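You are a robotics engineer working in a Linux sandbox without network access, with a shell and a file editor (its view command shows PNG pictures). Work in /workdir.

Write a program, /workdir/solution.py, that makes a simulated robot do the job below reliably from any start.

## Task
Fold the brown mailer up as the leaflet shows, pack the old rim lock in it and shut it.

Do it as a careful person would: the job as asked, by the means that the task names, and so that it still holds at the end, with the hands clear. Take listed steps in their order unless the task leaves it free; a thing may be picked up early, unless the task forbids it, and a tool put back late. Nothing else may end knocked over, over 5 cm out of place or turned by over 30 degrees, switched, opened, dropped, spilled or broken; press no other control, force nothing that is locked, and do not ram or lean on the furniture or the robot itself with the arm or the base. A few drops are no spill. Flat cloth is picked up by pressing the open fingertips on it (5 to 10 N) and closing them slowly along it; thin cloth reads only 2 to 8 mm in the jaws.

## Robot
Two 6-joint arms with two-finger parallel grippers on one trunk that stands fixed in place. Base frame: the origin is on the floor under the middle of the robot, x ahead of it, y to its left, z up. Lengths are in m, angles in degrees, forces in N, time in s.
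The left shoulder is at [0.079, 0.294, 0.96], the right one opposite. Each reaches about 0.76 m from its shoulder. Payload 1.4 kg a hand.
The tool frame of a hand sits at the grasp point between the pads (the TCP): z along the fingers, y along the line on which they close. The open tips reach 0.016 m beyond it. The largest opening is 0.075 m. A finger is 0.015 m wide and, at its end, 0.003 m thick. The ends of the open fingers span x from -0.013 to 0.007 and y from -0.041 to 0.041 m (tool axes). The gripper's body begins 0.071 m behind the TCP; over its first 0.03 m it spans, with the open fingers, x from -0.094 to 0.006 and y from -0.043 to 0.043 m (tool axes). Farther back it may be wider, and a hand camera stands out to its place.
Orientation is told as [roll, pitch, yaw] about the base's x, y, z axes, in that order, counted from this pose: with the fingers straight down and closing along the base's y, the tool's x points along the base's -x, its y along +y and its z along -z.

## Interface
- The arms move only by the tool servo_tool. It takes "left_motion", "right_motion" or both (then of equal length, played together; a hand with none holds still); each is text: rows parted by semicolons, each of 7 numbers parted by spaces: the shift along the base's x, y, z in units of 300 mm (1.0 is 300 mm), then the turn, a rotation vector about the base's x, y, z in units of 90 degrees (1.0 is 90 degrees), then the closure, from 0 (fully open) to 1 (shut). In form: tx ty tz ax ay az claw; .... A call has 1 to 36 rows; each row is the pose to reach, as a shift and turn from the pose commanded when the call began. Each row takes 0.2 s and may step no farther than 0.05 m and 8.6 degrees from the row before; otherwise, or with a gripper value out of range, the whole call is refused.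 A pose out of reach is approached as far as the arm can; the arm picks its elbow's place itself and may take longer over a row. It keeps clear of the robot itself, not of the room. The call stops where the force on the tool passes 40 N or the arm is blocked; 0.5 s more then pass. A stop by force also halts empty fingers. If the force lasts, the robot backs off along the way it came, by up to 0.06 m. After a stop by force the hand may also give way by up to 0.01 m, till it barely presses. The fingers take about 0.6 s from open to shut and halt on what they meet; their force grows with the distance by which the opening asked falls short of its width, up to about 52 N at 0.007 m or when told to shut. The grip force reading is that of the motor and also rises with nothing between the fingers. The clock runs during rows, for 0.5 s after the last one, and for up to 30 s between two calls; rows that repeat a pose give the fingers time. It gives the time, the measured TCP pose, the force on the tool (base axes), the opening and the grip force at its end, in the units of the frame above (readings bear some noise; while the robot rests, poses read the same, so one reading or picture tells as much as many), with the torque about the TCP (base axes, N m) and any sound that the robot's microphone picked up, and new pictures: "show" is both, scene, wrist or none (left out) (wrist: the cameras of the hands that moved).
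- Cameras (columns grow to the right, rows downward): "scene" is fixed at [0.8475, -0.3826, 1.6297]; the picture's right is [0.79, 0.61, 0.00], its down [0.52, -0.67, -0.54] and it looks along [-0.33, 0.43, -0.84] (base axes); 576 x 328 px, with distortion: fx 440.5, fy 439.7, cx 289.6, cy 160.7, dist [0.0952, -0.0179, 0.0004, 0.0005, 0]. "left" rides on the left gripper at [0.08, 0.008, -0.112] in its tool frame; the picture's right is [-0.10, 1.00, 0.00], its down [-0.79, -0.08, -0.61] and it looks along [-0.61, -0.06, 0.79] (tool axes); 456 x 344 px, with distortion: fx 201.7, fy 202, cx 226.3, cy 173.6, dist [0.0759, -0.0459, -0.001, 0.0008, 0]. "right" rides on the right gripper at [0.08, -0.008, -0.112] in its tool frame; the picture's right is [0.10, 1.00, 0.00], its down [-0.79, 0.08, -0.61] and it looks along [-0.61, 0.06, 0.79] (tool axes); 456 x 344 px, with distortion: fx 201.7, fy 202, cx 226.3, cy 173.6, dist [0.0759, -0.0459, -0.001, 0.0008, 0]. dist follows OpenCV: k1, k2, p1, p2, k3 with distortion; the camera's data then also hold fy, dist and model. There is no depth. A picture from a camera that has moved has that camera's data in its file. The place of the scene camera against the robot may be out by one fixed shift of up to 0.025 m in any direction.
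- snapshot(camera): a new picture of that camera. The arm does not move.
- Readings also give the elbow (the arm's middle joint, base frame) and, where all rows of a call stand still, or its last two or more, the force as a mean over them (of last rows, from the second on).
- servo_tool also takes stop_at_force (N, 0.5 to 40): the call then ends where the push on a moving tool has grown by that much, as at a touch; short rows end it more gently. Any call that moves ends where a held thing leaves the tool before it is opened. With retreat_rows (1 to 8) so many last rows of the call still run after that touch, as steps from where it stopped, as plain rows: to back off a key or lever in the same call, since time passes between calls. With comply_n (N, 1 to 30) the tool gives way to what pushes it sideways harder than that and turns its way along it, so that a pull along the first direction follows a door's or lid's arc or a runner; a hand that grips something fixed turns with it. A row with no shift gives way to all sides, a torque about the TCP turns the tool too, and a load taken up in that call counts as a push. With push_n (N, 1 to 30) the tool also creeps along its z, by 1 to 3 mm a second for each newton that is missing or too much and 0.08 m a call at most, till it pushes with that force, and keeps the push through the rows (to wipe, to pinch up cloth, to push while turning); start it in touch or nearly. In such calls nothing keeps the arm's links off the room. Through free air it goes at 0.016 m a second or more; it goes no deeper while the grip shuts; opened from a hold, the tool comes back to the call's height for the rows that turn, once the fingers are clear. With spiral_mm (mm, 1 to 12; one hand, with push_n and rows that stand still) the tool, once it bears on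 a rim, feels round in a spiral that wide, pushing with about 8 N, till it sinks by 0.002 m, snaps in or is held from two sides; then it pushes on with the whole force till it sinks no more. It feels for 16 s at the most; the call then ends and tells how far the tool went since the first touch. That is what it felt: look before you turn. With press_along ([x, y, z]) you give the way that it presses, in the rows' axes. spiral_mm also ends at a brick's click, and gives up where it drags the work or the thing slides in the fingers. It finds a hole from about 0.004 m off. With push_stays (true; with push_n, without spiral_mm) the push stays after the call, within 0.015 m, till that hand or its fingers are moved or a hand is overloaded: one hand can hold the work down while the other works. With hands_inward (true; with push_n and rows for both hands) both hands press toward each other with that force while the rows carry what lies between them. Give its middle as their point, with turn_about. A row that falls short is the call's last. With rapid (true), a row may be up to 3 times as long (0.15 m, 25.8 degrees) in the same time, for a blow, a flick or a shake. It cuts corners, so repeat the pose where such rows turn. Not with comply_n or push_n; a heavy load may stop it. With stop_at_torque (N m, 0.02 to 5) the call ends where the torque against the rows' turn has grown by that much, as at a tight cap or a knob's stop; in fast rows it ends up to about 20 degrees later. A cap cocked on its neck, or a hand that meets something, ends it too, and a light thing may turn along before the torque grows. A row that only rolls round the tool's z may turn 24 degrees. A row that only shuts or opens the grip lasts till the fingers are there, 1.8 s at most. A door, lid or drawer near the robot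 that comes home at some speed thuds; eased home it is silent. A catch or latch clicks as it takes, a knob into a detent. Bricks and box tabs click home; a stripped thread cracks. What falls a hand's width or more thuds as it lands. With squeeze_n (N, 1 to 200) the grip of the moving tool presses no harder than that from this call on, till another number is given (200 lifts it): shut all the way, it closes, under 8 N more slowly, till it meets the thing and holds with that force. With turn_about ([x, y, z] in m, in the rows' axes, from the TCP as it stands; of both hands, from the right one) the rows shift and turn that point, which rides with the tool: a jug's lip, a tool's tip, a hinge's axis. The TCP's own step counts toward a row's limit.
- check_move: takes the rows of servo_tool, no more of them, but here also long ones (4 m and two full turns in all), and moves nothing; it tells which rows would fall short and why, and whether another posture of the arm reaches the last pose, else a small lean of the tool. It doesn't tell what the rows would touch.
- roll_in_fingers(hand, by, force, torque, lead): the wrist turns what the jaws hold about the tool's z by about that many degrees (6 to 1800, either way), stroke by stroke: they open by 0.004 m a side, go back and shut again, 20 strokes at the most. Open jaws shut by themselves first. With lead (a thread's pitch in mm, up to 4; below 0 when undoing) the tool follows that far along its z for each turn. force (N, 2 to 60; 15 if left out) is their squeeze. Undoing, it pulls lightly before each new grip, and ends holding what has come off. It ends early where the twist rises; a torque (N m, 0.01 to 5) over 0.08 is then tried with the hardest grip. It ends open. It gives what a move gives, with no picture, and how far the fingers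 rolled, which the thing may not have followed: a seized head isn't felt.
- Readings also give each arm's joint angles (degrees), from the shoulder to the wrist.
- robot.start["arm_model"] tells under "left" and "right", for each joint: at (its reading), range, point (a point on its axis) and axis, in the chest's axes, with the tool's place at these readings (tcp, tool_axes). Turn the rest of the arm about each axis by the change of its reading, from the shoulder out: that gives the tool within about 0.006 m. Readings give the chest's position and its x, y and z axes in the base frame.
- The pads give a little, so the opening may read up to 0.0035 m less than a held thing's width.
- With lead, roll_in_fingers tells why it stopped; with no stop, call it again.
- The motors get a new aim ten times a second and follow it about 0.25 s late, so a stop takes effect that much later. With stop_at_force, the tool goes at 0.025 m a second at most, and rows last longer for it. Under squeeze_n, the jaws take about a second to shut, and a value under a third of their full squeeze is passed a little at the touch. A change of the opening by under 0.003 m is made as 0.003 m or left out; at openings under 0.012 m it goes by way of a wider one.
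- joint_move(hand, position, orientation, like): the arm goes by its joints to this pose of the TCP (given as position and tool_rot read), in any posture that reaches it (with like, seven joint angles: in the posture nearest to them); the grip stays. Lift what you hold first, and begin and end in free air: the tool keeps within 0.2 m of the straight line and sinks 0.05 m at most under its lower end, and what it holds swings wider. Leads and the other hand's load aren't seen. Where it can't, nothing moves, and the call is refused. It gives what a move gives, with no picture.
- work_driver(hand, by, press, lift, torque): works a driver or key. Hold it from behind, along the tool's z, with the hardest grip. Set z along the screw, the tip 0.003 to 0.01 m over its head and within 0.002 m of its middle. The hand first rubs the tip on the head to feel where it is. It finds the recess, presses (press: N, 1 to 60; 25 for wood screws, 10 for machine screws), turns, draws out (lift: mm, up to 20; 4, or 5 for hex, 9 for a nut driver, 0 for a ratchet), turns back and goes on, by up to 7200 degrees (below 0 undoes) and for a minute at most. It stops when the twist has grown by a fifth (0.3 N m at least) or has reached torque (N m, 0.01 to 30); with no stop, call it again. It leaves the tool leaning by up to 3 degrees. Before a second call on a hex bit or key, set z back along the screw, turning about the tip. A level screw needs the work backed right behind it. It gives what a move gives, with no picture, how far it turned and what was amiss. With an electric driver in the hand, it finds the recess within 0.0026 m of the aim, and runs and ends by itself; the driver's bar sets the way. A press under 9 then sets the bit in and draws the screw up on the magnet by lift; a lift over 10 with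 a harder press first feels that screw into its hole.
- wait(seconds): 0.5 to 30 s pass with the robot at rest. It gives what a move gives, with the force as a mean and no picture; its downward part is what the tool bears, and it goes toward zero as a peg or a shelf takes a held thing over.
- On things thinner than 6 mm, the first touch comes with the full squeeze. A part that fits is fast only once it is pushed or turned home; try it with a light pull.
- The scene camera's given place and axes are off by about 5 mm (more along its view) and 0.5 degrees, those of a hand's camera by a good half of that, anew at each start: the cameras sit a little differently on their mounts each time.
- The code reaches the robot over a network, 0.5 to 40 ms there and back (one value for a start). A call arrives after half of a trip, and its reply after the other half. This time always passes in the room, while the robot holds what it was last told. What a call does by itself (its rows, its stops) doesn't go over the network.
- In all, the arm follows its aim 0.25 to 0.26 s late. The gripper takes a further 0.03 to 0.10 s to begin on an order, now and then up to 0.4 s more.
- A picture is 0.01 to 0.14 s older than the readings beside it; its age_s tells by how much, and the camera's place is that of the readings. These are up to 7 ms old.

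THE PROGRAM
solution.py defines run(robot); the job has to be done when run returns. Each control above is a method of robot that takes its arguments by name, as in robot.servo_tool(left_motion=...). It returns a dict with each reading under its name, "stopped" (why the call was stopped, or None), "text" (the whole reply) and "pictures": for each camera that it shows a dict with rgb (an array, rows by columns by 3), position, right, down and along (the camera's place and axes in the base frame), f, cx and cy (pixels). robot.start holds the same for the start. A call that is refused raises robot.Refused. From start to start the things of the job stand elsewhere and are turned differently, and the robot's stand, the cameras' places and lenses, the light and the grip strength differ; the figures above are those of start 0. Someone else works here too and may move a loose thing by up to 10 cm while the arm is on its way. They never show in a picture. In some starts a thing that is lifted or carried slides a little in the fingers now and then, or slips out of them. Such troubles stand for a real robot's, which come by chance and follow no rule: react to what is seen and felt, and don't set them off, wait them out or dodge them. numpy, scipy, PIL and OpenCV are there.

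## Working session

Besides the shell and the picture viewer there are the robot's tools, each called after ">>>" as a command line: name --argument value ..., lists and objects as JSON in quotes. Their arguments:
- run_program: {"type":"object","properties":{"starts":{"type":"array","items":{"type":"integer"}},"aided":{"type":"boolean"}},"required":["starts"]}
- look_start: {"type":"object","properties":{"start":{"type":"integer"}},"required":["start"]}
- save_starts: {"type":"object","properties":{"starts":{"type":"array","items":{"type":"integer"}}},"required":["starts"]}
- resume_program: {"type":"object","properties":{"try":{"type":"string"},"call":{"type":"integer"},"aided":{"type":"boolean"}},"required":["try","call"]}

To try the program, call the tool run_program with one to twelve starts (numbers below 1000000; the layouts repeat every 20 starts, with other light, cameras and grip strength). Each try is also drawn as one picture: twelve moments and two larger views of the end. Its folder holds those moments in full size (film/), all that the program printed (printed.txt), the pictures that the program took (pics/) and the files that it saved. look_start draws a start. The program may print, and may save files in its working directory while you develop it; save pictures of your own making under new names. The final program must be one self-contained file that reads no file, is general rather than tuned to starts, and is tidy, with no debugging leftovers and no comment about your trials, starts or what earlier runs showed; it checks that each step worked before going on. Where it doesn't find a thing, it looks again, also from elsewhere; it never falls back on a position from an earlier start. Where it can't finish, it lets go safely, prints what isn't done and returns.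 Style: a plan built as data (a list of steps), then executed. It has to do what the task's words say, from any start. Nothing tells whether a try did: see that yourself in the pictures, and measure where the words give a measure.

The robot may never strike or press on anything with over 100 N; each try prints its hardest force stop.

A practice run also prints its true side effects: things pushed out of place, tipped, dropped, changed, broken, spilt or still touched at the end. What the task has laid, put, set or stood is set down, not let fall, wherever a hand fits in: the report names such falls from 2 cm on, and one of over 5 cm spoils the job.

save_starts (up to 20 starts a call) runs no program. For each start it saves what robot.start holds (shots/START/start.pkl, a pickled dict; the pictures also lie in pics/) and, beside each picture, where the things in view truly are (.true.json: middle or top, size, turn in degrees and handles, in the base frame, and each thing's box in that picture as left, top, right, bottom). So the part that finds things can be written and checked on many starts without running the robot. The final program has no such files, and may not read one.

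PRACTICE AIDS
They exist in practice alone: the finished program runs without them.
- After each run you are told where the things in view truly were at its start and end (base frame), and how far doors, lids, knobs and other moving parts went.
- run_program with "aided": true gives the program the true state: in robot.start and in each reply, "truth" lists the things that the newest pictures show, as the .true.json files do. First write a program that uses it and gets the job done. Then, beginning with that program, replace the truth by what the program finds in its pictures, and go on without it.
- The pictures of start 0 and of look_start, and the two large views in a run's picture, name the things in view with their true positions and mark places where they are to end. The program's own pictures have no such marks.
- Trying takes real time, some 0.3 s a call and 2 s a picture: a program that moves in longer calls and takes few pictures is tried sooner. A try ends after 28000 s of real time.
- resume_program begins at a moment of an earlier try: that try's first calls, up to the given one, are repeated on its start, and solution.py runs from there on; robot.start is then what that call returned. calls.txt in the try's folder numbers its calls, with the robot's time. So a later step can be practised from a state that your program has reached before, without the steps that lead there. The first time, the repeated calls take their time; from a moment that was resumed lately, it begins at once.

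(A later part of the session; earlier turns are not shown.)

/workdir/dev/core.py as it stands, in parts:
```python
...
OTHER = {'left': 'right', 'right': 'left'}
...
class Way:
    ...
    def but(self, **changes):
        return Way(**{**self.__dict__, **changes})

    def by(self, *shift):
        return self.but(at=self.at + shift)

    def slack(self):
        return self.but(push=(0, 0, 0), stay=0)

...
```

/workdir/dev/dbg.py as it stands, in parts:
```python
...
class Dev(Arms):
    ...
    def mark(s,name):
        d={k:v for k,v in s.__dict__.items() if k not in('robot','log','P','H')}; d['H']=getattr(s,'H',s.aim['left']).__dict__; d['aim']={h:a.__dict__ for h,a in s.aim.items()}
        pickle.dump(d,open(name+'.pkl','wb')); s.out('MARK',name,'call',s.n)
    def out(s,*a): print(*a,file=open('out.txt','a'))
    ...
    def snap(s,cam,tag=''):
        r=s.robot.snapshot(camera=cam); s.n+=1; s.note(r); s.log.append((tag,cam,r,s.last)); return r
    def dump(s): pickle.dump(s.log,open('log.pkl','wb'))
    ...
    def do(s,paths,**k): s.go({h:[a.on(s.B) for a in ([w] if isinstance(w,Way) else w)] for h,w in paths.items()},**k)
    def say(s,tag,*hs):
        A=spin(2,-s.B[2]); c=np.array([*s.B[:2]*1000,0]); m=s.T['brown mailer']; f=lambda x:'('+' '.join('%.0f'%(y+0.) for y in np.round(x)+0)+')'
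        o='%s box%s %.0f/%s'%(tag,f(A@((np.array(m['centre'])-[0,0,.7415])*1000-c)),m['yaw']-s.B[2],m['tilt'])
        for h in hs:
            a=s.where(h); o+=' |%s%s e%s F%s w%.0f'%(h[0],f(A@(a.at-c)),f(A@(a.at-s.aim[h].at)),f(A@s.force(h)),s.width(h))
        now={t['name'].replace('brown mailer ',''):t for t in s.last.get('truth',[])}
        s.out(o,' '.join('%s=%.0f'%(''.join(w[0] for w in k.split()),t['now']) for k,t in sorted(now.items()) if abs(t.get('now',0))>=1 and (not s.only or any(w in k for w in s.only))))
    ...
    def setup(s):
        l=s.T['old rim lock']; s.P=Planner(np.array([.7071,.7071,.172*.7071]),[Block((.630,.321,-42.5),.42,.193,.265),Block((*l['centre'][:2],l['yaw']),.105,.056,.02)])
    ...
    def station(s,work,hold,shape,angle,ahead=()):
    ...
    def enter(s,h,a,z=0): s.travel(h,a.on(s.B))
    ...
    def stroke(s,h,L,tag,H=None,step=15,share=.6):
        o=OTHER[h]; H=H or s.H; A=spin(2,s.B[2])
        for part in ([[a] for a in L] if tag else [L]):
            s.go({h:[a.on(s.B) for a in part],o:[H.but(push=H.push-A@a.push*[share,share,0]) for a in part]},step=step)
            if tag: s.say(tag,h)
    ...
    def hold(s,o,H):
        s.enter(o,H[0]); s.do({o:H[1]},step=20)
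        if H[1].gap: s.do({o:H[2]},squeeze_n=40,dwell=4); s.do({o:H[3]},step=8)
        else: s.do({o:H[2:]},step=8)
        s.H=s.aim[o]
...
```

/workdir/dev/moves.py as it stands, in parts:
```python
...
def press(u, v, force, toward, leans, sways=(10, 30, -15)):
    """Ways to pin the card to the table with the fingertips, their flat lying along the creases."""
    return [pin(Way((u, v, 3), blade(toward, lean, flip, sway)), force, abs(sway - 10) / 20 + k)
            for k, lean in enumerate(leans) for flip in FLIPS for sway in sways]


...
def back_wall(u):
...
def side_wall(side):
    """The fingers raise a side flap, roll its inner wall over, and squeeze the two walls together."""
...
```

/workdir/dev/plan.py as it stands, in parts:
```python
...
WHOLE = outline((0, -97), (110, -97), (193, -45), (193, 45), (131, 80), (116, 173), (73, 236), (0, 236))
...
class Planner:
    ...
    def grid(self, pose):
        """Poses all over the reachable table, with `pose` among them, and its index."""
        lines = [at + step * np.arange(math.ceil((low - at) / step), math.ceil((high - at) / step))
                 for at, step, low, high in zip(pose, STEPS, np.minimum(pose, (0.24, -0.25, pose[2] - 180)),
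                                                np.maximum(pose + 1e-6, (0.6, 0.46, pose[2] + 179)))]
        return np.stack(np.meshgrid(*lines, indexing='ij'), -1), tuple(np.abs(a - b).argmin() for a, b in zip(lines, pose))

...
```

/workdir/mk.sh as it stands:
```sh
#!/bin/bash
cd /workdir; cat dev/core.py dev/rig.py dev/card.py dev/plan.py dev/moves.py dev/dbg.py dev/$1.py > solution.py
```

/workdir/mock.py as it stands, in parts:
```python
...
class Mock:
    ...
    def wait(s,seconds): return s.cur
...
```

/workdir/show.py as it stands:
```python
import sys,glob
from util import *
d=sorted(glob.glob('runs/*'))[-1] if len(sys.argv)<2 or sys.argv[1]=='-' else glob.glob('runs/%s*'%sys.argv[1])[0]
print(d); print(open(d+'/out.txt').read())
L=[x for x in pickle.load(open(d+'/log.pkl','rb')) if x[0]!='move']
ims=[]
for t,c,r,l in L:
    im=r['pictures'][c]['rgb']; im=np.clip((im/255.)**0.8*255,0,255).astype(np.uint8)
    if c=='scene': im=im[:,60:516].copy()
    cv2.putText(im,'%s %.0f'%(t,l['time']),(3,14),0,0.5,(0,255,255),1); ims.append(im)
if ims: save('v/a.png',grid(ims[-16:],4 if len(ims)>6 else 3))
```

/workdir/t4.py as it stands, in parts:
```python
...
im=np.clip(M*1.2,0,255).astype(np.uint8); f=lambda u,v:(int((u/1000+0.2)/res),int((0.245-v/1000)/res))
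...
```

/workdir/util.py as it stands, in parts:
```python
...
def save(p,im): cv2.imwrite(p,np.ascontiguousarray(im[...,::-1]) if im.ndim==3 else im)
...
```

```bash
cd /workdir; cat t4.py | head -70; python - <<'E'
import pickle
c=pickle.load(open('cal3.pkl','rb')); print(type(c), [ (k,type(v)) for k,v in c.items()] if isinstance(c,dict) else [type(x) for x in c][:8])
E
```

```text
from t3 import *
out=pickle.load(open('cal3.pkl','rb')); c,yaw=pickle.load(open('poses.pkl','rb'))[3]
acc=0;ws=0
res=0.00022
for h,l,cam,p,R,Hh in out:
    cc=setpose(cam,p,R); im=boxtop(cc,c,yaw,-0.2,0.2,-0.105,0.245,res).astype(np.float32)
    U,V=np.meshgrid(np.arange(-0.2,0.2,res),np.arange(0.245,-0.105,-res)); a=np.radians(yaw)
    d=np.sqrt((c[0]+U*np.cos(a)-V*np.sin(a)-p[0])**2+(c[1]+U*np.sin(a)+V*np.cos(a)-p[1])**2+(p[2]-.743)**2)
    m=cv2.erode((cv2.blur(im.max(-1),(25,25))>62).astype(np.uint8),np.ones((41,41))); w=m*((p[2]-.743)/d**2)**8
    acc=acc+im*w[...,None]; ws=ws+w
M=acc/(ws[...,None]+1e-9)
im=np.clip(M*1.2,0,255).astype(np.uint8); f=lambda u,v:(int((u/1000+0.2)/res),int((0.245-v/1000)/res))
for a,b in zip(half[:-1],half[1:]): cv2.line(im,f(*a),f(*b),(0,255,0),1)
for u in range(-200,200,10): cv2.line(im,f(u,-105),f(u,-103 if u%50 else -100),(255,255,0))
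for v in range(-100,240,10): cv2.line(im,f(-200,v),f(-198 if v%50 else -195,v),(255,255,0))
save('v/a.png',im)
from scipy.optimize import least_squares
for h in SIDE:
  D=[o for o in out if o[0]==h]
  for mode in ('off','off+cam','off+cam+grav','off+cam+grav+hand','off+cam+grav+play','off+cam+grav+base','off+cam+gain','off+cam+grav+gain'):
    def resid(x,show=False):
        o=[];E=[]
        for _,l,cam,p,R,Hh in D:
            tp=np.array(l[h+'_position']);tR=rpy(*l[h+'_tool_rot']); q=joints(l,h); p0,Rc=getpose(cam)
            P,RR,pts,ax=chain(h,q)
            ms=[(1,(pts[1]+pts[2])/2,1.2),(2,(pts[2]+pts[3])/2,1.0),(3,pts[4],.45),(4,pts[4]+RR[:,2]*.02,.4),(5,pts[4]+RR[:,2]*.08,.5)]
            tau=np.array([sum(np.cross(x_-pts[j],[0,0,-9.8*m])@ax[j] for k,x_,m in ms if k>=j) for j in range(6)])
            dq=x[:6].copy()
            if 'grav' in mode: dq+=x[12:18]*tau
            if 'play' in mode: dq+=x[18:24]*np.tanh(tau/.05)
            if 'gain' in mode: dq+=x[24:30]*(q-np.array([35,40,80,50,90,40]))/57
            P2,R2=fk(h,q+dq); dR=R2@RR.T
            pp=P2-P+tp+dR@(p0-tp); Rp=dR@Rc
            if 'cam' in mode: pp=pp+R2@x[6:9]/1000; Rp=rv(R2@x[9:12])@Rp
            if 'base' in mode: pp=pp+x[18:21]/1000
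            e=np.r_[p-pp,Rot.from_matrix(R@Rp.T).as_rotvec()]
            C=np.linalg.inv(Hh)*4+np.diag([3e-4**2]*3+[1e-3**2]*3)
            o.append(np.linalg.cholesky(np.linalg.inv(C)).T@e)
            E.append(np.r_[(e[:3]+np.cross(e[3:],tp-p0))*1000,np.degrees(e[3:])])
        if show: return np.array(E)
        return np.r_[np.concatenate(o),x/np.r_[[3]*6,[4]*3,[1]*3,[3]*18]]
    s=least_squares(resid,np.zeros(30),loss='soft_l1'); E=resid(s.x,True)
    print(h,mode,'cost %.0f'%s.cost,'rms',np.round(E.std(0),2),'\n    ',np.round(s.x[np.abs(s.x)>1e-5],2).tolist())
<class 'list'> [<class 'tuple'>, <class 'tuple'>, <class 'tuple'>, <class 'tuple'>, <class 'tuple'>, <class 'tuple'>, <class 'tuple'>, <class 'tuple'>]
```

View /workdir/v/a.png

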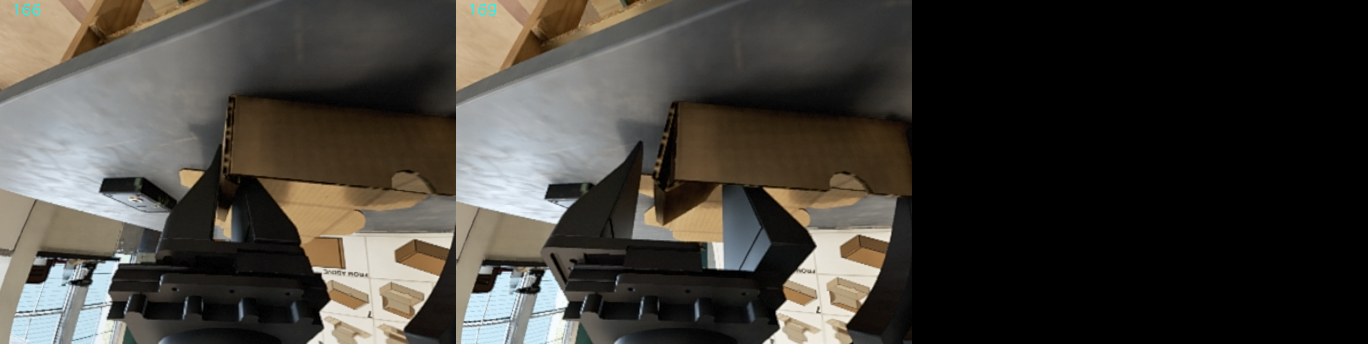

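```bash
cd /workdir; head -11 t4.py > /tmp/o.py; cat >> /tmp/o.py <<'E'
ims=[]
for s in (1,-1):
    x0,y0=f(60 if s>0 else -200,28); x1,y1=f(200 if s>0 else -60,-28); c=im[y0:y1,x0:x1]; c=c[:,::s]; c=cv2.resize(c,None,fx=2,fy=2,interpolation=cv2.INTER_CUBIC).copy()
    for u in range(60,200,5): x=int((u-60)/.11); cv2.line(c,(x,0),(x,12 if u%10 else 25),(255,255,0)); (u%10 or cv2.putText(c,str(u),(x-10,40),0,.4,(255,255,0)))
    ims.append(c)
save('v/a.png',grid(ims,1))
E
cp /tmp/o.py o_.py; python o_.py; rm o_.py
```

```text
Traceback (most recent call last):
  File "/workdir/o_.py", line 14, in <module>
    x0,y0=f(60 if s>0 else -200,28); x1,y1=f(200 if s>0 else -60,-28); c=im[y0:y1,x0:x1]; c=c[:,::s]; c=cv2.resize(c,None,fx=2,fy=2,interpolation=cv2.INTER_CUBIC).copy()
          ^
NameError: name 'f' is not defined. Did you mean: 'fk'?
```

View /workdir/v/a.png

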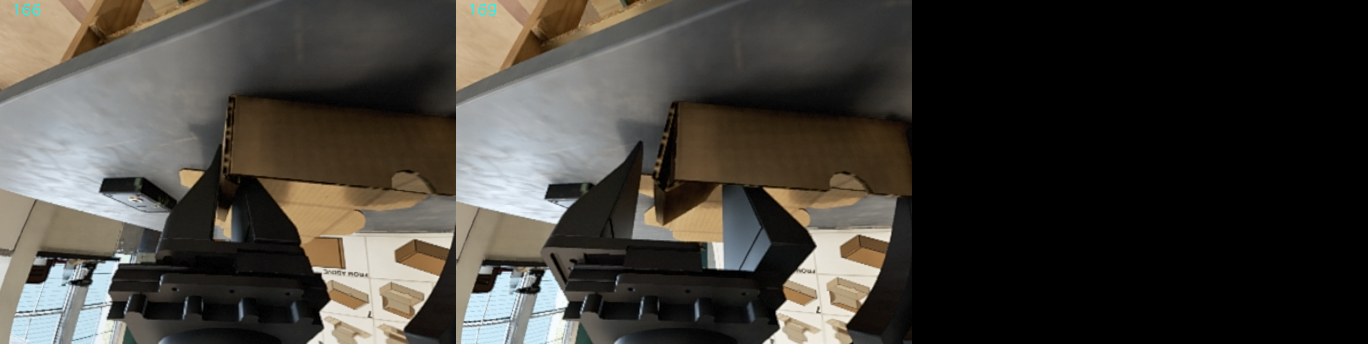

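```bash
cd /workdir; (head -12 t4.py; tail -n +12 /tmp/o.py) > o_.py; python o_.py; rm o_.py
```

```text
(no output)
```

View /workdir/v/a.png

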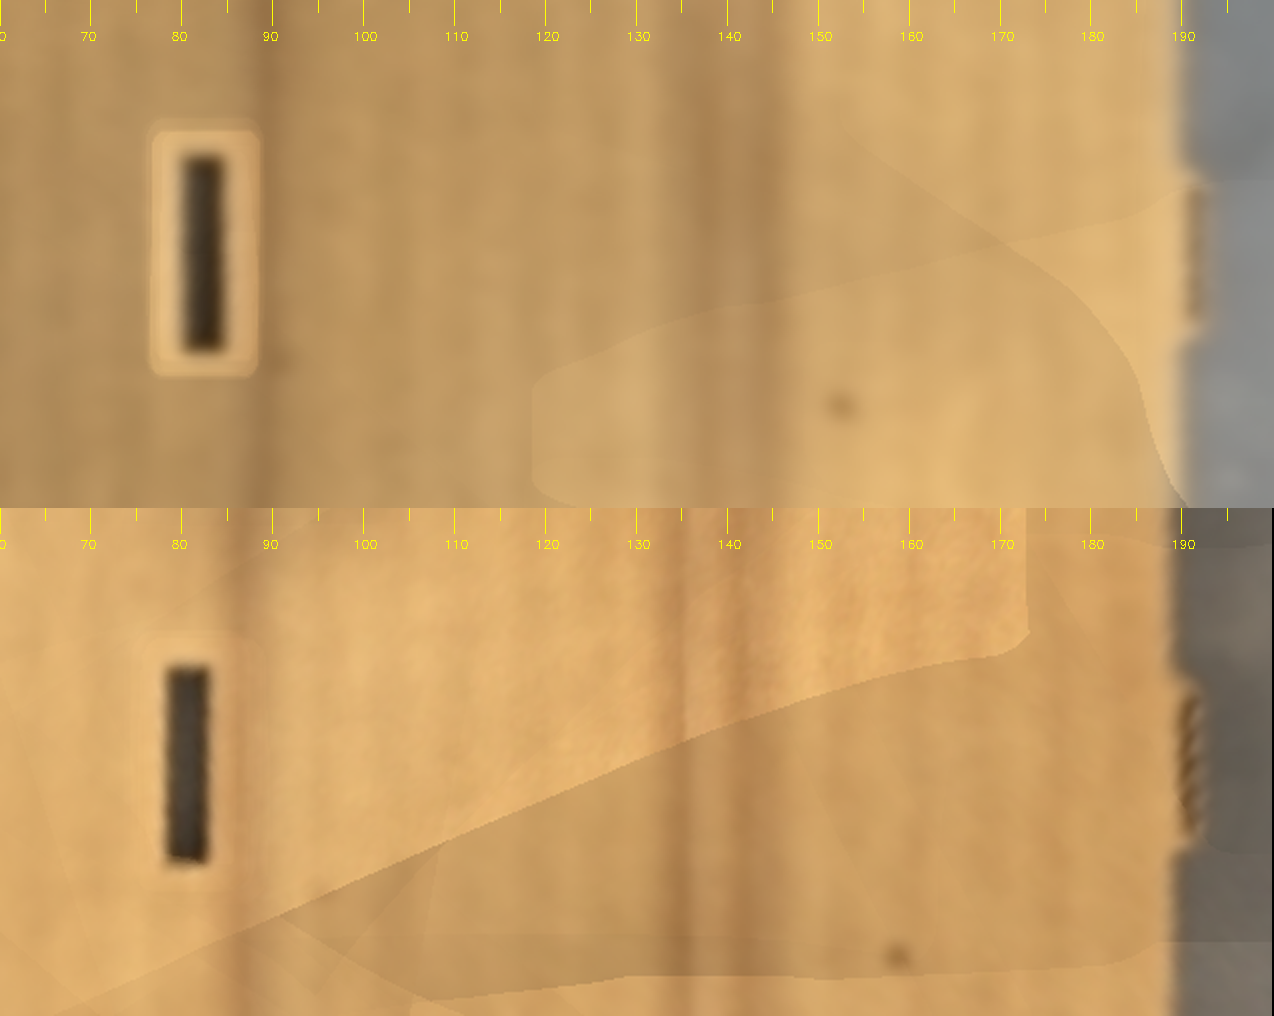

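```bash
cd /workdir; cat > dev/e19.py <<'E'
def run(robot):
    g=Dev(robot,'/workdir/runs/045_start3/over.pkl'); g.setup(); g.only=('right',); h='right'; o='left'; g.check=lambda r:0
    b=side_wall(1)[0].ways[-3].slack().by(-2,0,0)
    try:
        g.do({h:b.but(gap=32).by(-12,0,8)}); g.say('pre',h)
        for n in (5,7.5,11,16,25):
            g.do({h:b.by(0,0,8)},dwell=12,squeeze_n=n); g.say('sq%d g%.0f'%(n,g.last[h+'_grip_force']),h)
            g.do({h:b.by(0,0,8).but(push=(0,0,-min(1.6*n,24)))},dwell=8); g.say('  down',h)
            g.do({h:b.by(0,0,8)})
        g.do({h:b.but(gap=40)},dwell=3,squeeze_n=200); g.say('open',h)
    except Trouble as e: g.out(e,g.last['text'][:100])
    finally: g.dump()
E
./mk.sh e19; python mock.py 3 runs/045_start3/over.pkl
```

```text
dry run ok t=193
```

>>> resume_program --try "045_start3" --call 68 --aided true

```text
start 3: the program ran to its end; ended at 194 s after 17 calls; force stops 0; side effects: lock mailer front is still touched; picture: runs/047_start3/film.png
truly, at the start (base frame, m): brown mailer middle [0.392, -0.008, 0.741], turned -16.0 degrees; old rim lock middle [0.588, -0.172, 0.75], turned 35.0 degrees; brown mailer inside top [0.393, -0.004, 0.743], turned -16.0 degrees; brown mailer front wall middle [0.373, -0.078, 0.741], turned to 0.0 degrees (shut 90.0, open 0.0); brown mailer left back ear middle [0.31, 0.09, 0.741], turned to 0.0 degrees (shut 90.0, open 0.0); brown mailer left inner wall middle [0.232, 0.037, 0.741], turned to 0.0 degrees (shut 90.0, open 0.0); brown mailer left wall top middle [0.258, 0.03, 0.741], turned to -0.0 degrees (shut 90.0, open 0.0); brown mailer left outer wall middle [0.284, 0.023, 0.741], turned to -0.0 degrees (shut 90.0, open 0.0); brown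 mailer left front ear middle [0.271, -0.048, 0.741], turned to -0.0 degrees (shut 90.0, open 0.0); brown mailer right front ear middle [0.475, -0.106, 0.741], turned to -0.0 degrees (shut 90.0, open 0.0); brown mailer left lid wing middle [0.341, 0.159, 0.741], turned to 0.0 degrees (shut 90.0, open 0.0); brown mailer back wall middle [0.412, 0.063, 0.741], turned to -0.0 degrees (shut 90.0, open 0.0); brown mailer lid middle [0.432, 0.132, 0.741], turned to -0.0 degrees (shut 90.0, open 0.0); brown mailer right outer wall middle [0.501, -0.038, 0.741], turned to -0.0 degrees (shut 90.0, open 0.0); brown mailer right wall top middle [0.527, -0.045, 0.741], turned to 0.0 degrees (shut 90.0, open 0.0); brown mailer tuck flap middle [0.45, 0.198, 0.741], turned to -0.0 degrees (shut 90.0, open 0.0)
truly, at the end (base frame, m): brown mailer middle [0.385, -0.047, 0.741], turned -71.0 degrees; old rim lock middle [0.588, -0.172, 0.75], turned 35.0 degrees; brown mailer inside top [0.389, -0.046, 0.743], turned -71.0 degrees; brown mailer right inner wall middle [0.412, -0.124, 0.768], turned to 103.8 degrees (shut 90.0, open 0.0); brown mailer right outer wall middle [0.414, -0.131, 0.766], turned to 89.6 degrees (shut 90.0, open 0.0); brown mailer right front ear middle [0.386, -0.137, 0.764], turned to 89.4 degrees (shut 90.0, open 0.0); brown mailer right wall top middle [0.413, -0.128, 0.79], turned to 75.0 degrees (shut 90.0, open 0.0); brown mailer left front ear middle [0.303, 0.036, 0.764], turned to 0.3 degrees (shut 90.0, open 0.0); brown mailer front wall middle [0.338, -0.064, 0.765], turned to 88.9 degrees (shut 90.0, open 0.0); brown mailer left outer wall middle [0.348, 0.059, 0.742], turned to 1.0 degrees (shut 90.0, open 0.0); brown mailer right back ear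 middle [0.488, -0.124, 0.747], turned to 0.0 degrees (shut 90.0, open 0.0); brown mailer left wall top middle [0.339, 0.084, 0.743], turned to 1.3 degrees (shut 90.0, open 0.0); brown mailer back wall middle [0.454, -0.023, 0.747], turned to 13.4 degrees (shut 90.0, open 0.0); brown mailer left inner wall middle [0.33, 0.109, 0.744], turned to 1.3 degrees (shut 90.0, open 0.0); brown mailer left back ear middle [0.417, 0.076, 0.747], turned to 1.3 degrees (shut 90.0, open 0.0); brown mailer right lid wing middle [0.552, -0.088, 0.764], turned to 0.0 degrees (shut 90.0, open 0.0)
truly, parts that move: brown mailer front wall turns from 90 (shut) to 0 (open) degrees: 0 at the start, 0 to 89.1 on the way, 88.9 at the end; brown mailer left back ear turns from 90 (shut) to 0 (open) degrees: 0 at the start, 0 to 1.3 on the way, 1.3 at the end; brown mailer left inner wall turns from 90 (shut) to 0 (open) degrees: 0 at the start, 0 to 1.3 on the way, 1.3 at the end; brown mailer left wall top turns from 90 (shut) to 0 (open) degrees: -0 at the start, -0 to 1.3 on the way, 1.3 at the end; brown mailer left outer wall turns from 90 (shut) to 0 (open) degrees: -0 at the start, -0 to 1 on the way, 1 at the end; brown mailer left front ear turns from 90 (shut) to 0 (open) degrees: -0 at the start, -0 to 0.3 on the way, 0.3 at the end; brown mailer right front ear turns from 90 (shut) to 0 (open) degrees: -0 at the start, -0 to 89.8 on the way, 89.4 at the end; brown mailer left lid wing turns from 90 (shut) to 0 (open) degrees: 0 at the start, 0 to 0 on the way, 0 at the end
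```

```bash
cd /workdir; python show.py | grep -v CLOSE
```

```text
runs/047_start3
pre box(2 -1 -1) -1/0 |r(74 -7 21) e(3 -7 -4) F(0 1 0) w32 rfe=90 riw=51 row=90 rwt=93
sq5 g5 box(1 0 -1) -1/0 |r(82 -6 21) e(-1 -6 -4) F(0 0 2) w22 rfe=89 riw=62 row=90 rwt=96
  down box(1 0 -1) -1/0 |r(83 -7 19) e(0 -7 -6) F(0 -1 -5) w21 rfe=89 riw=62 row=89 rwt=96
sq7 g6 box(1 0 -1) -1/0 |r(83 -6 21) e(0 -6 -4) F(1 0 2) w21 rfe=89 riw=67 row=89 rwt=93
  down box(1 0 -1) -1/0 |r(83 -8 18) e(0 -8 -7) F(1 -1 -9) w21 rfe=89 riw=67 row=89 rwt=93
sq11 g7 box(1 0 -1) -1/0 |r(83 -6 21) e(0 -6 -4) F(1 0 2) w20 rfe=89 riw=70 row=89 rwt=91
  down box(1 0 -1) -1/0 |r(83 -10 17) e(0 -10 -8) F(1 -1 -14) w20 rfe=89 riw=71 row=89 rwt=90
sq16 g12 box(1 0 -1) -1/0 |r(83 -6 20) e(0 -6 -5) F(1 -1 4) w19 rfe=89 riw=75 row=90 rwt=87
  down box(1 0 -1) -1/0 |r(83 -14 15) e(0 -14 -10) F(1 -2 -20) w18 rfe=90 riw=77 row=90 rwt=86
sq25 g25 box(1 0 0) -1/0 |r(86 -6 20) e(3 -6 -5) F(0 -1 3) w9 rfe=90 riw=110 row=90 rwt=70
  down box(1 0 -1) -1/0 |r(87 -14 15) e(4 -14 -10) F(0 -2 -19) w9 rfe=90 riw=109 row=90 rwt=71
open box(1 0 -1) -1/0 |r(85 -2 14) e(2 -2 -3) F(0 -1 3) w40 rfe=89 riw=104 row=90 rwt=75
```

```bash
cd /workdir; cat > dev/e19.py <<'E'
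def run(robot):
    g=Dev(robot,'/workdir/runs/045_start3/over.pkl'); g.setup(); g.only=('right',); h='right'; o='left'; g.check=lambda r:0
    b=side_wall(1)[0].ways[-3].slack().by(0,0,0)
    try:
        g.do({h:b.but(gap=32).by(-12,0,8)}); b=b.by(0,0,8)
        g.do({h:b},dwell=8,squeeze_n=25); g.say('sq25',h)
        g.do({h:b},dwell=10); g.say('wait',h)
        for gap in (6,9,12,15,30): g.do({h:b.but(gap=gap)},dwell=5); g.say('gap%d'%gap,h)
        g.mark('latched')
        t=b.but(at=(85,0,51)); g.do({h:[b.but(gap=30).by(0,0,45),t.by(0,0,15)]},dwell=5); g.do({h:t},step=5); g.say('top',h)
        for f in (4,8,13,18): g.do({h:t.but(push=(0,0,-f))},dwell=8); g.say('press%d'%f,h)
        g.snap(h); g.do({h:t.by(0,0,25)},dwell=5); g.say('off',h)
    except Trouble as e: g.out(e,g.last['text'][:100])
    finally: g.dump()
E
./mk.sh e19; python mock.py 3 runs/045_start3/over.pkl
```

```text
Traceback (most recent call last):
  File "/workdir/mock.py", line 24, in <module>
    os.chdir('/tmp/mock'); open('out.txt','w'); m.run(rob)
                                                ~~~~~^^^^^
  File "/workdir/solution.py", line 828, in run
    g.mark('latched')
    ~~~~~~^^^^^^^^^^^
  File "/workdir/solution.py", line 699, in mark
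    pickle.dump(d,open(name+'.pkl','wb')); s.out('MARK',name,'call',s.n)
    ~~~~~~~~~~~^^^^^^^^^^^^^^^^^^^^^^^^^^
AttributeError: Can't get local object 'run.<locals>.<lambda>'
```

>>> resume_program --try "045_start3" --call 68 --aided true

```text
start 3: the program crashed; ended at 168 s after 8 calls; force stops 0; side effects: lock mailer is still touched; lock mailer front is still touched; lock mailer right inner is still touched; picture: runs/048_start3/film.png
truly, at the start (base frame, m): brown mailer middle [0.392, -0.008, 0.741], turned -16.0 degrees; old rim lock middle [0.588, -0.172, 0.75], turned 35.0 degrees; brown mailer inside top [0.393, -0.004, 0.743], turned -16.0 degrees; brown mailer front wall middle [0.373, -0.078, 0.741], turned to 0.0 degrees (shut 90.0, open 0.0); brown mailer left back ear middle [0.31, 0.09, 0.741], turned to 0.0 degrees (shut 90.0, open 0.0); brown mailer left inner wall middle [0.232, 0.037, 0.741], turned to 0.0 degrees (shut 90.0, open 0.0); brown mailer left wall top middle [0.258, 0.03, 0.741], turned to -0.0 degrees (shut 90.0, open 0.0); brown mailer left outer wall middle [0.284, 0.023, 0.741], turned to -0.0 degrees (shut 90.0, open 0.0); brown mailer left front ear middle [0.271, -0.048, 0.741], turned to -0.0 degrees (shut 90.0, open 0.0); brown mailer right front ear middle [0.475, -0.106, 0.741], turned to -0.0 degrees (shut 90.0, open 0.0); brown mailer left lid wing middle [0.341, 0.159, 0.741], turned to 0.0 degrees (shut 90.0, open 0.0); brown mailer back wall middle [0.412, 0.063, 0.741], turned to -0.0 degrees (shut 90.0, open 0.0); brown mailer lid middle [0.432, 0.132, 0.741], turned to -0.0 degrees (shut 90.0, open 0.0); brown mailer right outer wall middle [0.501, -0.038, 0.741], turned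 to -0.0 degrees (shut 90.0, open 0.0); brown mailer right wall top middle [0.527, -0.045, 0.741], turned to 0.0 degrees (shut 90.0, open 0.0); brown mailer tuck flap middle [0.45, 0.198, 0.741], turned to -0.0 degrees (shut 90.0, open 0.0)
truly, at the end (base frame, m): brown mailer middle [0.385, -0.047, 0.741], turned -71.0 degrees; old rim lock middle [0.588, -0.172, 0.75], turned 35.0 degrees; brown mailer inside top [0.389, -0.046, 0.743], turned -71.0 degrees; brown mailer right inner wall middle [0.41, -0.117, 0.771], turned to 88.5 degrees (shut 90.0, open 0.0); brown mailer right outer wall middle [0.415, -0.132, 0.766], turned to 87.5 degrees (shut 90.0, open 0.0); brown mailer right wall top middle [0.414, -0.129, 0.791], turned to 68.7 degrees (shut 90.0, open 0.0); brown mailer right front ear middle [0.386, -0.137, 0.764], turned to 89.2 degrees (shut 90.0, open 0.0); brown mailer left front ear middle [0.303, 0.036, 0.764], turned to 0.3 degrees (shut 90.0, open 0.0); brown mailer front wall middle [0.338, -0.064, 0.765], turned to 88.9 degrees (shut 90.0, open 0.0); brown mailer left outer wall middle [0.348, 0.059, 0.742], turned to 1.0 degrees (shut 90.0, open 0.0); brown mailer right back ear middle [0.488, -0.124, 0.747], turned to 0.0 degrees (shut 90.0, open 0.0); brown mailer left wall top middle [0.338, 0.084, 0.742], turned to 1.3 degrees (shut 90.0, open 0.0); brown mailer left inner wall middle [0.33, 0.109, 0.744], turned to 1.3 degrees (shut 90.0, open 0.0); brown mailer back wall middle [0.454, -0.023, 0.747], turned to 13.4 degrees (shut 90.0, open 0.0); brown mailer left back ear middle [0.417, 0.076, 0.747], turned to 1.3 degrees (shut 90.0, open 0.0); brown mailer right lid wing middle [0.552, -0.088, 0.764], turned to 0.0 degrees (shut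 90.0, open 0.0)
truly, parts that move: brown mailer front wall turns from 90 (shut) to 0 (open) degrees: 0 at the start, 0 to 89.1 on the way, 88.9 at the end; brown mailer left back ear turns from 90 (shut) to 0 (open) degrees: 0 at the start, 0 to 1.3 on the way, 1.3 at the end; brown mailer left inner wall turns from 90 (shut) to 0 (open) degrees: 0 at the start, 0 to 1.3 on the way, 1.3 at the end; brown mailer left wall top turns from 90 (shut) to 0 (open) degrees: -0 at the start, -0 to 1.3 on the way, 1.3 at the end; brown mailer left outer wall turns from 90 (shut) to 0 (open) degrees: -0 at the start, -0 to 1 on the way, 1 at the end; brown mailer left front ear turns from 90 (shut) to 0 (open) degrees: -0 at the start, -0 to 0.3 on the way, 0.3 at the end; brown mailer right front ear turns from 90 (shut) to 0 (open) degrees: -0 at the start, -0 to 89.5 on the way, 89.2 at the end; brown mailer left lid wing turns from 90 (shut) to 0 (open) degrees: 0 at the start, 0 to 0 on the way, 0 at the end
Traceback (most recent call last):
  File "solution.py", line 828, in run
    g.mark('latched')
    ~~~~~~^^^^^^^^^^^
  File "solution.py", line 699, in mark
    pickle.dump(d,open(name+'.pkl','wb')); s.out('MARK',name,'call',s.n)
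    ~~~~~~~~~~~^^^^^^^^^^^^^^^^^^^^^^^^^^
AttributeError: Can't get local object 'run.<locals>.<lambda>'
```

```bash
cd /workdir; python show.py | grep -v CLOSE
```

```text
runs/048_start3
sq25 box(1 0 0) -1/0 |r(87 -6 22) e(2 -6 -3) F(0 0 1) w9 rfe=90 riw=110 row=90 rwt=70
wait box(1 0 0) -1/0 |r(87 -6 22) e(2 -6 -3) F(0 0 1) w9 rfe=90 riw=110 row=90 rwt=70
gap6 box(1 0 0) -1/0 |r(87 -6 22) e(2 -6 -3) F(0 0 1) w9 rfe=90 riw=110 row=90 rwt=70
gap9 box(1 0 0) -1/0 |r(86 -6 22) e(1 -6 -3) F(0 0 1) w10 rfe=90 riw=109 row=90 rwt=69
gap12 box(1 0 -1) -1/0 |r(86 -6 22) e(1 -6 -3) F(0 0 2) w12 rfe=89 riw=105 row=90 rwt=70
gap15 box(1 0 -1) -1/0 |r(85 -6 22) e(0 -6 -3) F(1 0 1) w15 rfe=89 riw=100 row=89 rwt=70
gap30 box(1 0 -1) -1/0 |r(85 -5 22) e(0 -5 -3) F(1 0 1) w30 rfe=89 riw=88 row=88 rwt=69
```

```bash
cd /workdir; sed -i "s/if k not in('robot','log','P','H')/if k not in('robot','log','P','H','check')/" dev/dbg.py; cat > dev/e19.py <<'E'
def run(robot):
    g=Dev(robot,'/workdir/runs/045_start3/over.pkl'); g.setup(); g.only=('right',); h='right'; o='left'; g.check=lambda r:0
    b=side_wall(1)[0].ways[-3].slack().by(0,0,0)
    try:
        g.do({h:b.but(gap=32).by(-12,0,12)}); b=b.by(0,0,12)
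        g.do({h:b},dwell=8,squeeze_n=25); g.say('sq25',h); d=b.but(push=(0,0,-20))
        g.do({h:d},dwell=5); g.say('down',h)
        for n in (18,13,9,6): g.do({h:d},dwell=8,squeeze_n=n); g.say('sq%d g%.0f'%(n,g.last[h+'_grip_force']),h)
        g.do({h:b.but(gap=30)},dwell=5,squeeze_n=200); g.say('open',h)
        g.mark('latched')
        t=b.but(at=(85,0,51)); g.do({h:[b.but(gap=30).by(0,0,45),t.by(0,0,15)]},dwell=5); g.do({h:t},step=5); g.say('top',h)
        for f in (4,8,13,18): g.do({h:t.but(push=(0,0,-f))},dwell=8); g.say('press%d'%f,h)
        g.snap(h); g.do({h:t.by(0,0,25)},dwell=5); g.say('off',h)
    except Trouble as e: g.out(e,g.last['text'][:100])
    finally: g.dump()
E
./mk.sh e19; python mock.py 3 runs/045_start3/over.pkl
```

```text
dry run ok t=186
```

>>> resume_program --try "045_start3" --call 68 --aided true

```text
start 3: the program ran to its end; ended at 188 s after 17 calls; force stops 0; side effects: lock mailer front is still touched; picture: runs/049_start3/film.png
truly, at the start (base frame, m): brown mailer middle [0.392, -0.008, 0.741], turned -16.0 degrees; old rim lock middle [0.588, -0.172, 0.75], turned 35.0 degrees; brown mailer inside top [0.393, -0.004, 0.743], turned -16.0 degrees; brown mailer front wall middle [0.373, -0.078, 0.741], turned to 0.0 degrees (shut 90.0, open 0.0); brown mailer left back ear middle [0.31, 0.09, 0.741], turned to 0.0 degrees (shut 90.0, open 0.0); brown mailer left inner wall middle [0.232, 0.037, 0.741], turned to 0.0 degrees (shut 90.0, open 0.0); brown mailer left wall top middle [0.258, 0.03, 0.741], turned to -0.0 degrees (shut 90.0, open 0.0); brown mailer left outer wall middle [0.284, 0.023, 0.741], turned to -0.0 degrees (shut 90.0, open 0.0); brown mailer left front ear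 middle [0.271, -0.048, 0.741], turned to -0.0 degrees (shut 90.0, open 0.0); brown mailer right front ear middle [0.475, -0.106, 0.741], turned to -0.0 degrees (shut 90.0, open 0.0); brown mailer left lid wing middle [0.341, 0.159, 0.741], turned to 0.0 degrees (shut 90.0, open 0.0); brown mailer back wall middle [0.412, 0.063, 0.741], turned to -0.0 degrees (shut 90.0, open 0.0); brown mailer lid middle [0.432, 0.132, 0.741], turned to -0.0 degrees (shut 90.0, open 0.0); brown mailer right outer wall middle [0.501, -0.038, 0.741], turned to -0.0 degrees (shut 90.0, open 0.0); brown mailer right wall top middle [0.527, -0.045, 0.741], turned to 0.0 degrees (shut 90.0, open 0.0); brown mailer tuck flap middle [0.45, 0.198, 0.741], turned to -0.0 degrees (shut 90.0, open 0.0)
truly, at the end (base frame, m): brown mailer middle [0.383, -0.05, 0.742], turned -72.0 degrees; old rim lock middle [0.588, -0.172, 0.75], turned 35.0 degrees; brown mailer inside top [0.387, -0.049, 0.743], turned -72.0 degrees; brown mailer right wall top middle [0.41, -0.131, 0.789], turned to 94.9 degrees (shut 90.0, open 0.0); brown mailer left front ear middle [0.303, 0.035, 0.764], turned to 0.3 degrees (shut 90.0, open 0.0); brown mailer front wall middle [0.336, -0.066, 0.765], turned to 89.4 degrees (shut 90.0, open 0.0); brown mailer right inner wall middle [0.408, -0.127, 0.766], turned to 84.2 degrees (shut 90.0, open 0.0); brown mailer right outer wall middle [0.411, -0.134, 0.766], turned to 89.4 degrees (shut 90.0, open 0.0); brown mailer right front ear middle [0.383, -0.14, 0.764], turned to 89.4 degrees (shut 90.0, open 0.0); brown mailer left outer wall middle [0.348, 0.057, 0.742], turned to 1.0 degrees (shut 90.0, open 0.0); brown mailer left wall top middle [0.339, 0.083, 0.742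], turned to 1.3 degrees (shut 90.0, open 0.0); brown mailer right back ear middle [0.484, -0.128, 0.747], turned to 0.0 degrees (shut 90.0, open 0.0); brown mailer left inner wall middle [0.331, 0.108, 0.744], turned to 1.3 degrees (shut 90.0, open 0.0); brown mailer left back ear middle [0.418, 0.073, 0.747], turned to 1.3 degrees (shut 90.0, open 0.0); brown mailer back wall middle [0.452, -0.027, 0.747], turned to 13.4 degrees (shut 90.0, open 0.0); brown mailer right lid wing middle [0.549, -0.094, 0.764], turned to 0.0 degrees (shut 90.0, open 0.0)
truly, parts that move: brown mailer front wall turns from 90 (shut) to 0 (open) degrees: 0 at the start, 0 to 89.4 on the way, 89.4 at the end; brown mailer left back ear turns from 90 (shut) to 0 (open) degrees: 0 at the start, 0 to 1.3 on the way, 1.3 at the end; brown mailer left inner wall turns from 90 (shut) to 0 (open) degrees: 0 at the start, 0 to 1.3 on the way, 1.3 at the end; brown mailer left wall top turns from 90 (shut) to 0 (open) degrees: -0 at the start, -0 to 1.3 on the way, 1.3 at the end; brown mailer left outer wall turns from 90 (shut) to 0 (open) degrees: -0 at the start, -0 to 1 on the way, 1 at the end; brown mailer left front ear turns from 90 (shut) to 0 (open) degrees: -0 at the start, -0 to 0.3 on the way, 0.3 at the end; brown mailer right front ear turns from 90 (shut) to 0 (open) degrees: -0 at the start, -0 to 89.8 on the way, 89.4 at the end; brown mailer left lid wing turns from 90 (shut) to 0 (open) degrees: 0 at the start, 0 to 0 on the way, 0 at the end
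```

```bash
cd /workdir; python show.py | grep -v CLOSE
```

```text
runs/049_start3
sq25 box(1 0 -1) -1/0 |r(83 -6 26) e(-2 -6 -3) F(1 1 0) w17 rfe=90 riw=72 row=90 rwt=89
down box(1 0 -1) -1/0 |r(83 -11 23) e(-2 -11 -6) F(1 0 -19) w17 rfe=90 riw=74 row=90 rwt=87
sq18 g21 box(1 0 -1) -1/0 |r(83 -11 23) e(-2 -11 -6) F(1 0 -19) w17 rfe=90 riw=74 row=90 rwt=87
sq13 g15 box(1 0 -1) -1/0 |r(83 -11 23) e(-2 -11 -6) F(1 0 -19) w17 rfe=90 riw=74 row=90 rwt=87
sq9 g11 box(1 0 -1) -1/0 |r(83 -11 23) e(-2 -11 -6) F(1 0 -19) w17 rfe=90 riw=74 row=90 rwt=88
sq6 g9 box(1 0 -1) -1/0 |r(83 -11 21) e(-2 -11 -8) F(1 -1 -18) w18 rfe=89 riw=72 row=89 rwt=90
  HEARD stopped in row 2 (right hand): the held thing left the tool; the commanded pose is now the
  HEARD heard: click
open box(3 -3 0) -2/0 |r(87 -12 20) e(2 -12 -9) F(0 -1 4) w30 rfe=89 riw=98 row=89 rwt=81
MARK latched call 77
top box(2 -3 0) -2/0 |r(85 -4 53) e(0 -4 2) F(0 2 -4) w0 rfe=89 riw=98 row=90 rwt=81
press4 box(2 -2 0) -2/0 |r(85 -4 52) e(0 -4 1) F(0 2 -7) w0 rfe=89 riw=92 row=89 rwt=87
press8 box(2 -2 0) -2/0 |r(85 -5 51) e(0 -5 0) F(0 1 -9) w0 rfe=89 riw=84 row=90 rwt=95
press13 box(2 -2 0) -1/0 |r(85 -6 49) e(0 -6 -2) F(0 1 -14) w0 rfe=89 riw=84 row=90 rwt=95
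press18 box(2 -2 0) -1/0 |r(85 -8 48) e(0 -8 -3) F(0 1 -19) w0 rfe=89 riw=84 row=90 rwt=95
off box(3 -3 0) -2/0 |r(85 -3 76) e(0 -3 0) F(0 1 -1) w0 rfe=89 riw=84 row=89 rwt=95
```

```bash
cd /workdir; cat > dev/e20.py <<'E'
def run(robot):
    g=Dev(robot,'/workdir/runs/038_start3/f1.pkl'); g.setup(); g.only=('back','lid')
    try:
        h,L,H=g.station(back_wall(30),press(30,-18,18,90,(35,)),WHOLE,0); o=OTHER[h]
        g.hold(o,H); g.enter(h,L[0]); g.do({h:L[1]},step=20); k=max(i for i,a in enumerate(L) if a.stay>1)
        g.stroke(h,L[2:k],None); g.mark('near'); a=L[k]
        for f in (14,14,19,23):
            g.stroke(h,[a.but(push=(0,-.4*f,-f),stay=5)],'p%d'%f); g.wait(10); g.say('  +10s',h)
            g.stroke(h,L[k+1:k+4],None); g.say('  free'); g.stroke(h,L[k-3:k],None)
    except Trouble as e: g.out(e,g.last['text'][:100])
    finally: g.dump()
E
./mk.sh e20; python mock.py 3 runs/038_start3/f1.pkl
```

```text
plan left [-25. -21.   0.   7.   2.] [  0.351  -0.072 -42.   ]
plan carry right 10 [ 0.426 -0.022 18.   ]
plan left [24. 25.  0.  6.  0.] [ 0.426 -0.022 18.   ]
 t=157
```

>>> resume_program --try "038_start3" --call 34 --aided true

```text
start 3: the program ran to its end; ended at 204 s after 29 calls; force stops 0; side effects: lock mailer is still touched; lock mailer back is still touched; picture: runs/050_start3/film.png
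truly, at the start (base frame, m): brown mailer middle [0.392, -0.008, 0.741], turned -16.0 degrees; old rim lock middle [0.588, -0.172, 0.75], turned 35.0 degrees; brown mailer inside top [0.393, -0.004, 0.743], turned -16.0 degrees; brown mailer front wall middle [0.373, -0.078, 0.741], turned to 0.0 degrees (shut 90.0, open 0.0); brown mailer left back ear middle [0.31, 0.09, 0.741], turned to 0.0 degrees (shut 90.0, open 0.0); brown mailer left inner wall middle [0.232, 0.037, 0.741], turned to 0.0 degrees (shut 90.0, open 0.0); brown mailer left wall top middle [0.258, 0.03, 0.741], turned to -0.0 degrees (shut 90.0, open 0.0); brown mailer left outer wall middle [0.284, 0.023, 0.741], turned to -0.0 degrees (shut 90.0, open 0.0); brown mailer left front ear middle [0.271, -0.048, 0.741], turned to -0.0 degrees (shut 90.0, open 0.0); brown mailer right front ear middle [0.475, -0.106, 0.741], turned to -0.0 degrees (shut 90.0, open 0.0); brown mailer left lid wing middle [0.341, 0.159, 0.741], turned to 0.0 degrees (shut 90.0, open 0.0); brown mailer back wall middle [0.412, 0.063, 0.741], turned to -0.0 degrees (shut 90.0, open 0.0); brown mailer lid middle [0.432, 0.132, 0.741], turned to -0.0 degrees (shut 90.0, open 0.0); brown mailer right outer wall middle [0.501, -0.038, 0.741], turned to -0.0 degrees (shut 90.0, open 0.0); brown mailer right wall top middle [0.527, -0.045, 0.741], turned to 0.0 degrees (shut 90.0, open 0.0); brown mailer tuck flap middle [0.45, 0.198, 0.741], turned to -0.0 degrees (shut 90.0, open 0.0)
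truly, at the end (base frame, m): brown mailer middle [0.425, -0.021, 0.741], turned 18.0 degrees; old rim lock middle [0.588, -0.172, 0.75], turned 35.0 degrees; brown mailer inside top [0.424, -0.017, 0.743], turned 18.0 degrees; brown mailer back wall middle [0.416, 0.008, 0.757], turned to 141.3 degrees (shut 90.0, open 0.0); brown mailer front wall middle [0.445, -0.079, 0.762], turned to 59.1 degrees (shut 90.0, open 0.0); brown mailer lid middle [0.429, -0.034, 0.812], turned to -19.2 degrees (shut 90.0, open 0.0); brown mailer right back ear middle [0.507, 0.05, 0.767], turned to -44.5 degrees (shut 90.0, open 0.0); brown mailer right lid wing middle [0.519, -0.004, 0.813], turned to 0.0 degrees (shut 90.0, open 0.0); brown mailer right front ear middle [0.545, -0.045, 0.761], turned to 1.1 degrees (shut 90.0, open 0.0); brown mailer right outer wall middle [0.532, 0.015, 0.742], turned to 0.2 degrees (shut 90.0, open 0.0); brown mailer tuck flap middle [0.441, -0.068, 0.87], turned to -1.2 degrees (shut 90.0, open 0.0); brown mailer right wall top middle [0.558, 0.023, 0.742], turned to -0.1 degrees (shut 90.0, open 0.0); brown mailer left lid wing middle [0.34, -0.064, 0.813], turned to 0.0 degrees (shut 90.0, open 0.0); brown mailer left back ear middle [0.317, -0.013, 0.767], turned to -44.5 degrees (shut 90.0, open 0.0); brown mailer left front ear middle [0.344, -0.112, 0.761], turned to 0.0 degrees (shut 90.0, open 0.0); brown mailer right inner wall middle [0.583, 0.032, 0.742], turned to 0.1 degrees (shut 90.0, open 0.0)
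truly, parts that move: brown mailer front wall turns from 90 (shut) to 0 (open) degrees: 0 at the start, 0 to 83.2 on the way, 59.1 at the end; brown mailer left back ear turns from 90 (shut) to 0 (open) degrees: 0 at the start, -77.5 to 0.1 on the way, -44.5 at the end; brown mailer left inner wall turns from 90 (shut) to 0 (open) degrees: 0 at the start, 0 to 0 on the way, 0 at the end; brown mailer left wall top turns from 90 (shut) to 0 (open) degrees: -0 at the start, -0 to -0 on the way, 0 at the end; brown mailer left outer wall turns from 90 (shut) to 0 (open) degrees: -0 at the start, -0 to 0.8 on the way, 0.2 at the end; brown mailer left front ear turns from 90 (shut) to 0 (open) degrees: -0 at the start, -0 to -0 on the way, 0 at the end; brown mailer right front ear turns from 90 (shut) to 0 (open) degrees: -0 at the start, -0 to 1.1 on the way, 1.1 at the end; brown mailer left lid wing turns from 90 (shut) to 0 (open) degrees: 0 at the start, 0 to 0 on the way, 0 at the end
```

```bash
cd /workdir; python show.py | grep -v CLOSE
```

```text
runs/050_start3
plan left [-25. -21.   0.   7.   2.] [  0.351  -0.072 -42.   ]
plan carry right 10 [ 0.426 -0.022 18.   ]
carried box(0 2 5) 1/7 |r(37 -48 15) e(2 1 0) F(0 0 0) w2 bw=14
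plan left [23. 24.  0.  6.  0.] [ 0.425 -0.019 18.   ]
MARK near call 47
p14 box(-1 -2 -1) 0/0 |l(34 14 27) e(4 -1 5) F(0 -7 -17) w0 bw=147 lbe=-28 l=-24 rbe=-28
  +10s box(-1 -2 -1) 0/0 |l(34 13 27) e(4 -2 5) F(0 -7 -16) w0 bw=147 lbe=-31 l=-25 rbe=-31
  free box(-1 -2 -1) 0/0 bw=88 lbe=-15 l=-11 rbe=-15
p14 box(-1 -2 -1) 0/0 |l(30 13 26) e(0 -2 4) F(0 -6 -15) w0 bw=148 lbe=-35 l=-26 rbe=-35
  +10s box(-1 -2 -1) 0/0 |l(30 13 26) e(0 -2 4) F(0 -6 -14) w0 bw=149 lbe=-37 l=-27 rbe=-37
  free box(-1 -2 -1) 0/0 bw=89 lbe=-19 l=-12 rbe=-19
p19 box(-1 -2 -1) 0/0 |l(29 9 18) e(-1 -5 -4) F(0 -5 -16) w0 bw=158 lbe=-71 l=-42 rbe=-71
  +10s box(-1 -2 -1) 0/0 |l(29 9 18) e(-1 -6 -4) F(0 -5 -16) w0 bw=159 lbe=-74 l=-43 rbe=-74
  free box(-1 -2 -1) 0/0 bw=95 lbe=-42 l=-22 rbe=-42
p23 box(-1 -2 -1) 0/0 |l(27 11 15) e(-3 -3 -7) F(0 -6 -19) w0 bw=160 lbe=-77 l=-44 rbe=-77
  +10s box(-1 -2 -1) 0/0 |l(27 11 15) e(-3 -4 -7) F(0 -6 -18) w0 bw=160 lbe=-78 l=-44 rbe=-78
  free box(-1 -2 -1) 0/0 bw=96 lbe=-44 l=-23 rbe=-44
```

```bash
cd /workdir; cat geo.py feas.py
```

```text
for f in ('core','rig','card','plan','moves'): exec(open('/workdir/dev/%s.py'%f).read())
def fill(poly,step=4):
    P=np.array(poly,np.float32); lo,hi=P.min(0),P.max(0)
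    G=[(x,y) for x in np.arange(lo[0],hi[0]+1,step) for y in np.arange(lo[1],hi[1]+1,step) if cv2.pointPolygonTest(P,(float(x),float(y)),False)>=0]
    E=np.concatenate([np.linspace(a,b,2+int(np.linalg.norm(a-b)/step)) for a,b in zip(P,np.roll(P,-1,0))])
    Q=np.concatenate([np.array(G).reshape(-1,2),E]); return np.column_stack([Q,np.zeros(len(Q))])
CL={k:fill(v[3]) for k,v in PANELS.items()}
def cloud(ang):
    F=folded(ang); return {k:CL[k]@F[k][0].T+F[k][1] for k in CL}
def boxd(p,lo,hi):
    c=(np.array(lo)+hi)/2; h=(np.array(hi)-lo)/2; q=abs(p-c)-h
    return np.linalg.norm(np.maximum(q,0),axis=-1)+np.minimum(q.max(-1),0)
def sdf(way,P):
    p=(P-(way.tcp-[0,0,TABLE])*1000)@way.axes; g=way.gap/2; D={}
    d=16-p[:,2]; q=np.stack([p[:,0]-6,(-5-d-p[:,0])*.707,-d,d-87,np.maximum(g-abs(p[:,1]),(abs(p[:,1])-g-2.5-.27*np.minimum(d,80))*.965)],-1)
    D['finger']=np.linalg.norm(np.maximum(q,0),axis=-1)+np.minimum(q.max(-1),0)
    D['body']=boxd(p,(-94,-43,-101),(6,43,-71)); D['rack']=boxd(p,(-70,-60,-95),(-18,60,-75))
    D['motor']=boxd(p,(-85,-38,-215),(-4,38,-101)); D['cam']=np.minimum(np.linalg.norm(p-[85,0,-121],axis=1)-24,boxd(p,(0,-10,-135),(80,10,-112)))
    return D
def clear(way,ang,skip=(),show=12,table=True):
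    out=[]
    C=cloud(ang)
    if table: C['TABLE']=np.array([(x,y,0) for x in np.arange(-200,201,8)+way.at[0] for y in np.arange(-200,201,8)+way.at[1]])
    for k,P in C.items():
        for part,d in sdf(way,P).items():
            if d.min()<show and not(part=='finger' and (k in skip)): out.append((round(d.min()),k,part))
    return sorted(out)
def rep(tag,way,ang,**k): print(tag,' '.join('%s/%s:%d'%(b,c,a) for a,b,c in clear(way,ang,**k)[:6]))
exec(open('/workdir/geo.py').read())
TAB={'near':(.7071,.7071,.172*.7071),'diag':(.7071,.7071,.35*.7071),'far':(0,1,.17),'x':(1,0,.33)}
def feas(name,work,hold,shape=WALLED,tabs=('near','diag','far','x')):
    P=Planner(np.array([1,0,-1.]),[]); poses=P.grid(np.array([.4,0,0.]))[0].reshape(-1,3); poses=poses[P.allowed(poses,shape)>0]; R=P.rank(work,hold,poses); ok=R[:,1]>ENOUGH
    for t in tabs:
        P.edge=np.array(TAB[t]); on=P.inside(placed(BASE,poses)).min(-1)>5; k=ok&on
        print('%-6s%-5s'%(name,t),'max %3.0f'%R[on,1].max(),' '.join('%d:%d'%(y,(k&(poses[:,2]==y)).sum()) for y in range(-180,180,15) if (k&(poses[:,2]==y)).any()))
    return poses,R
```

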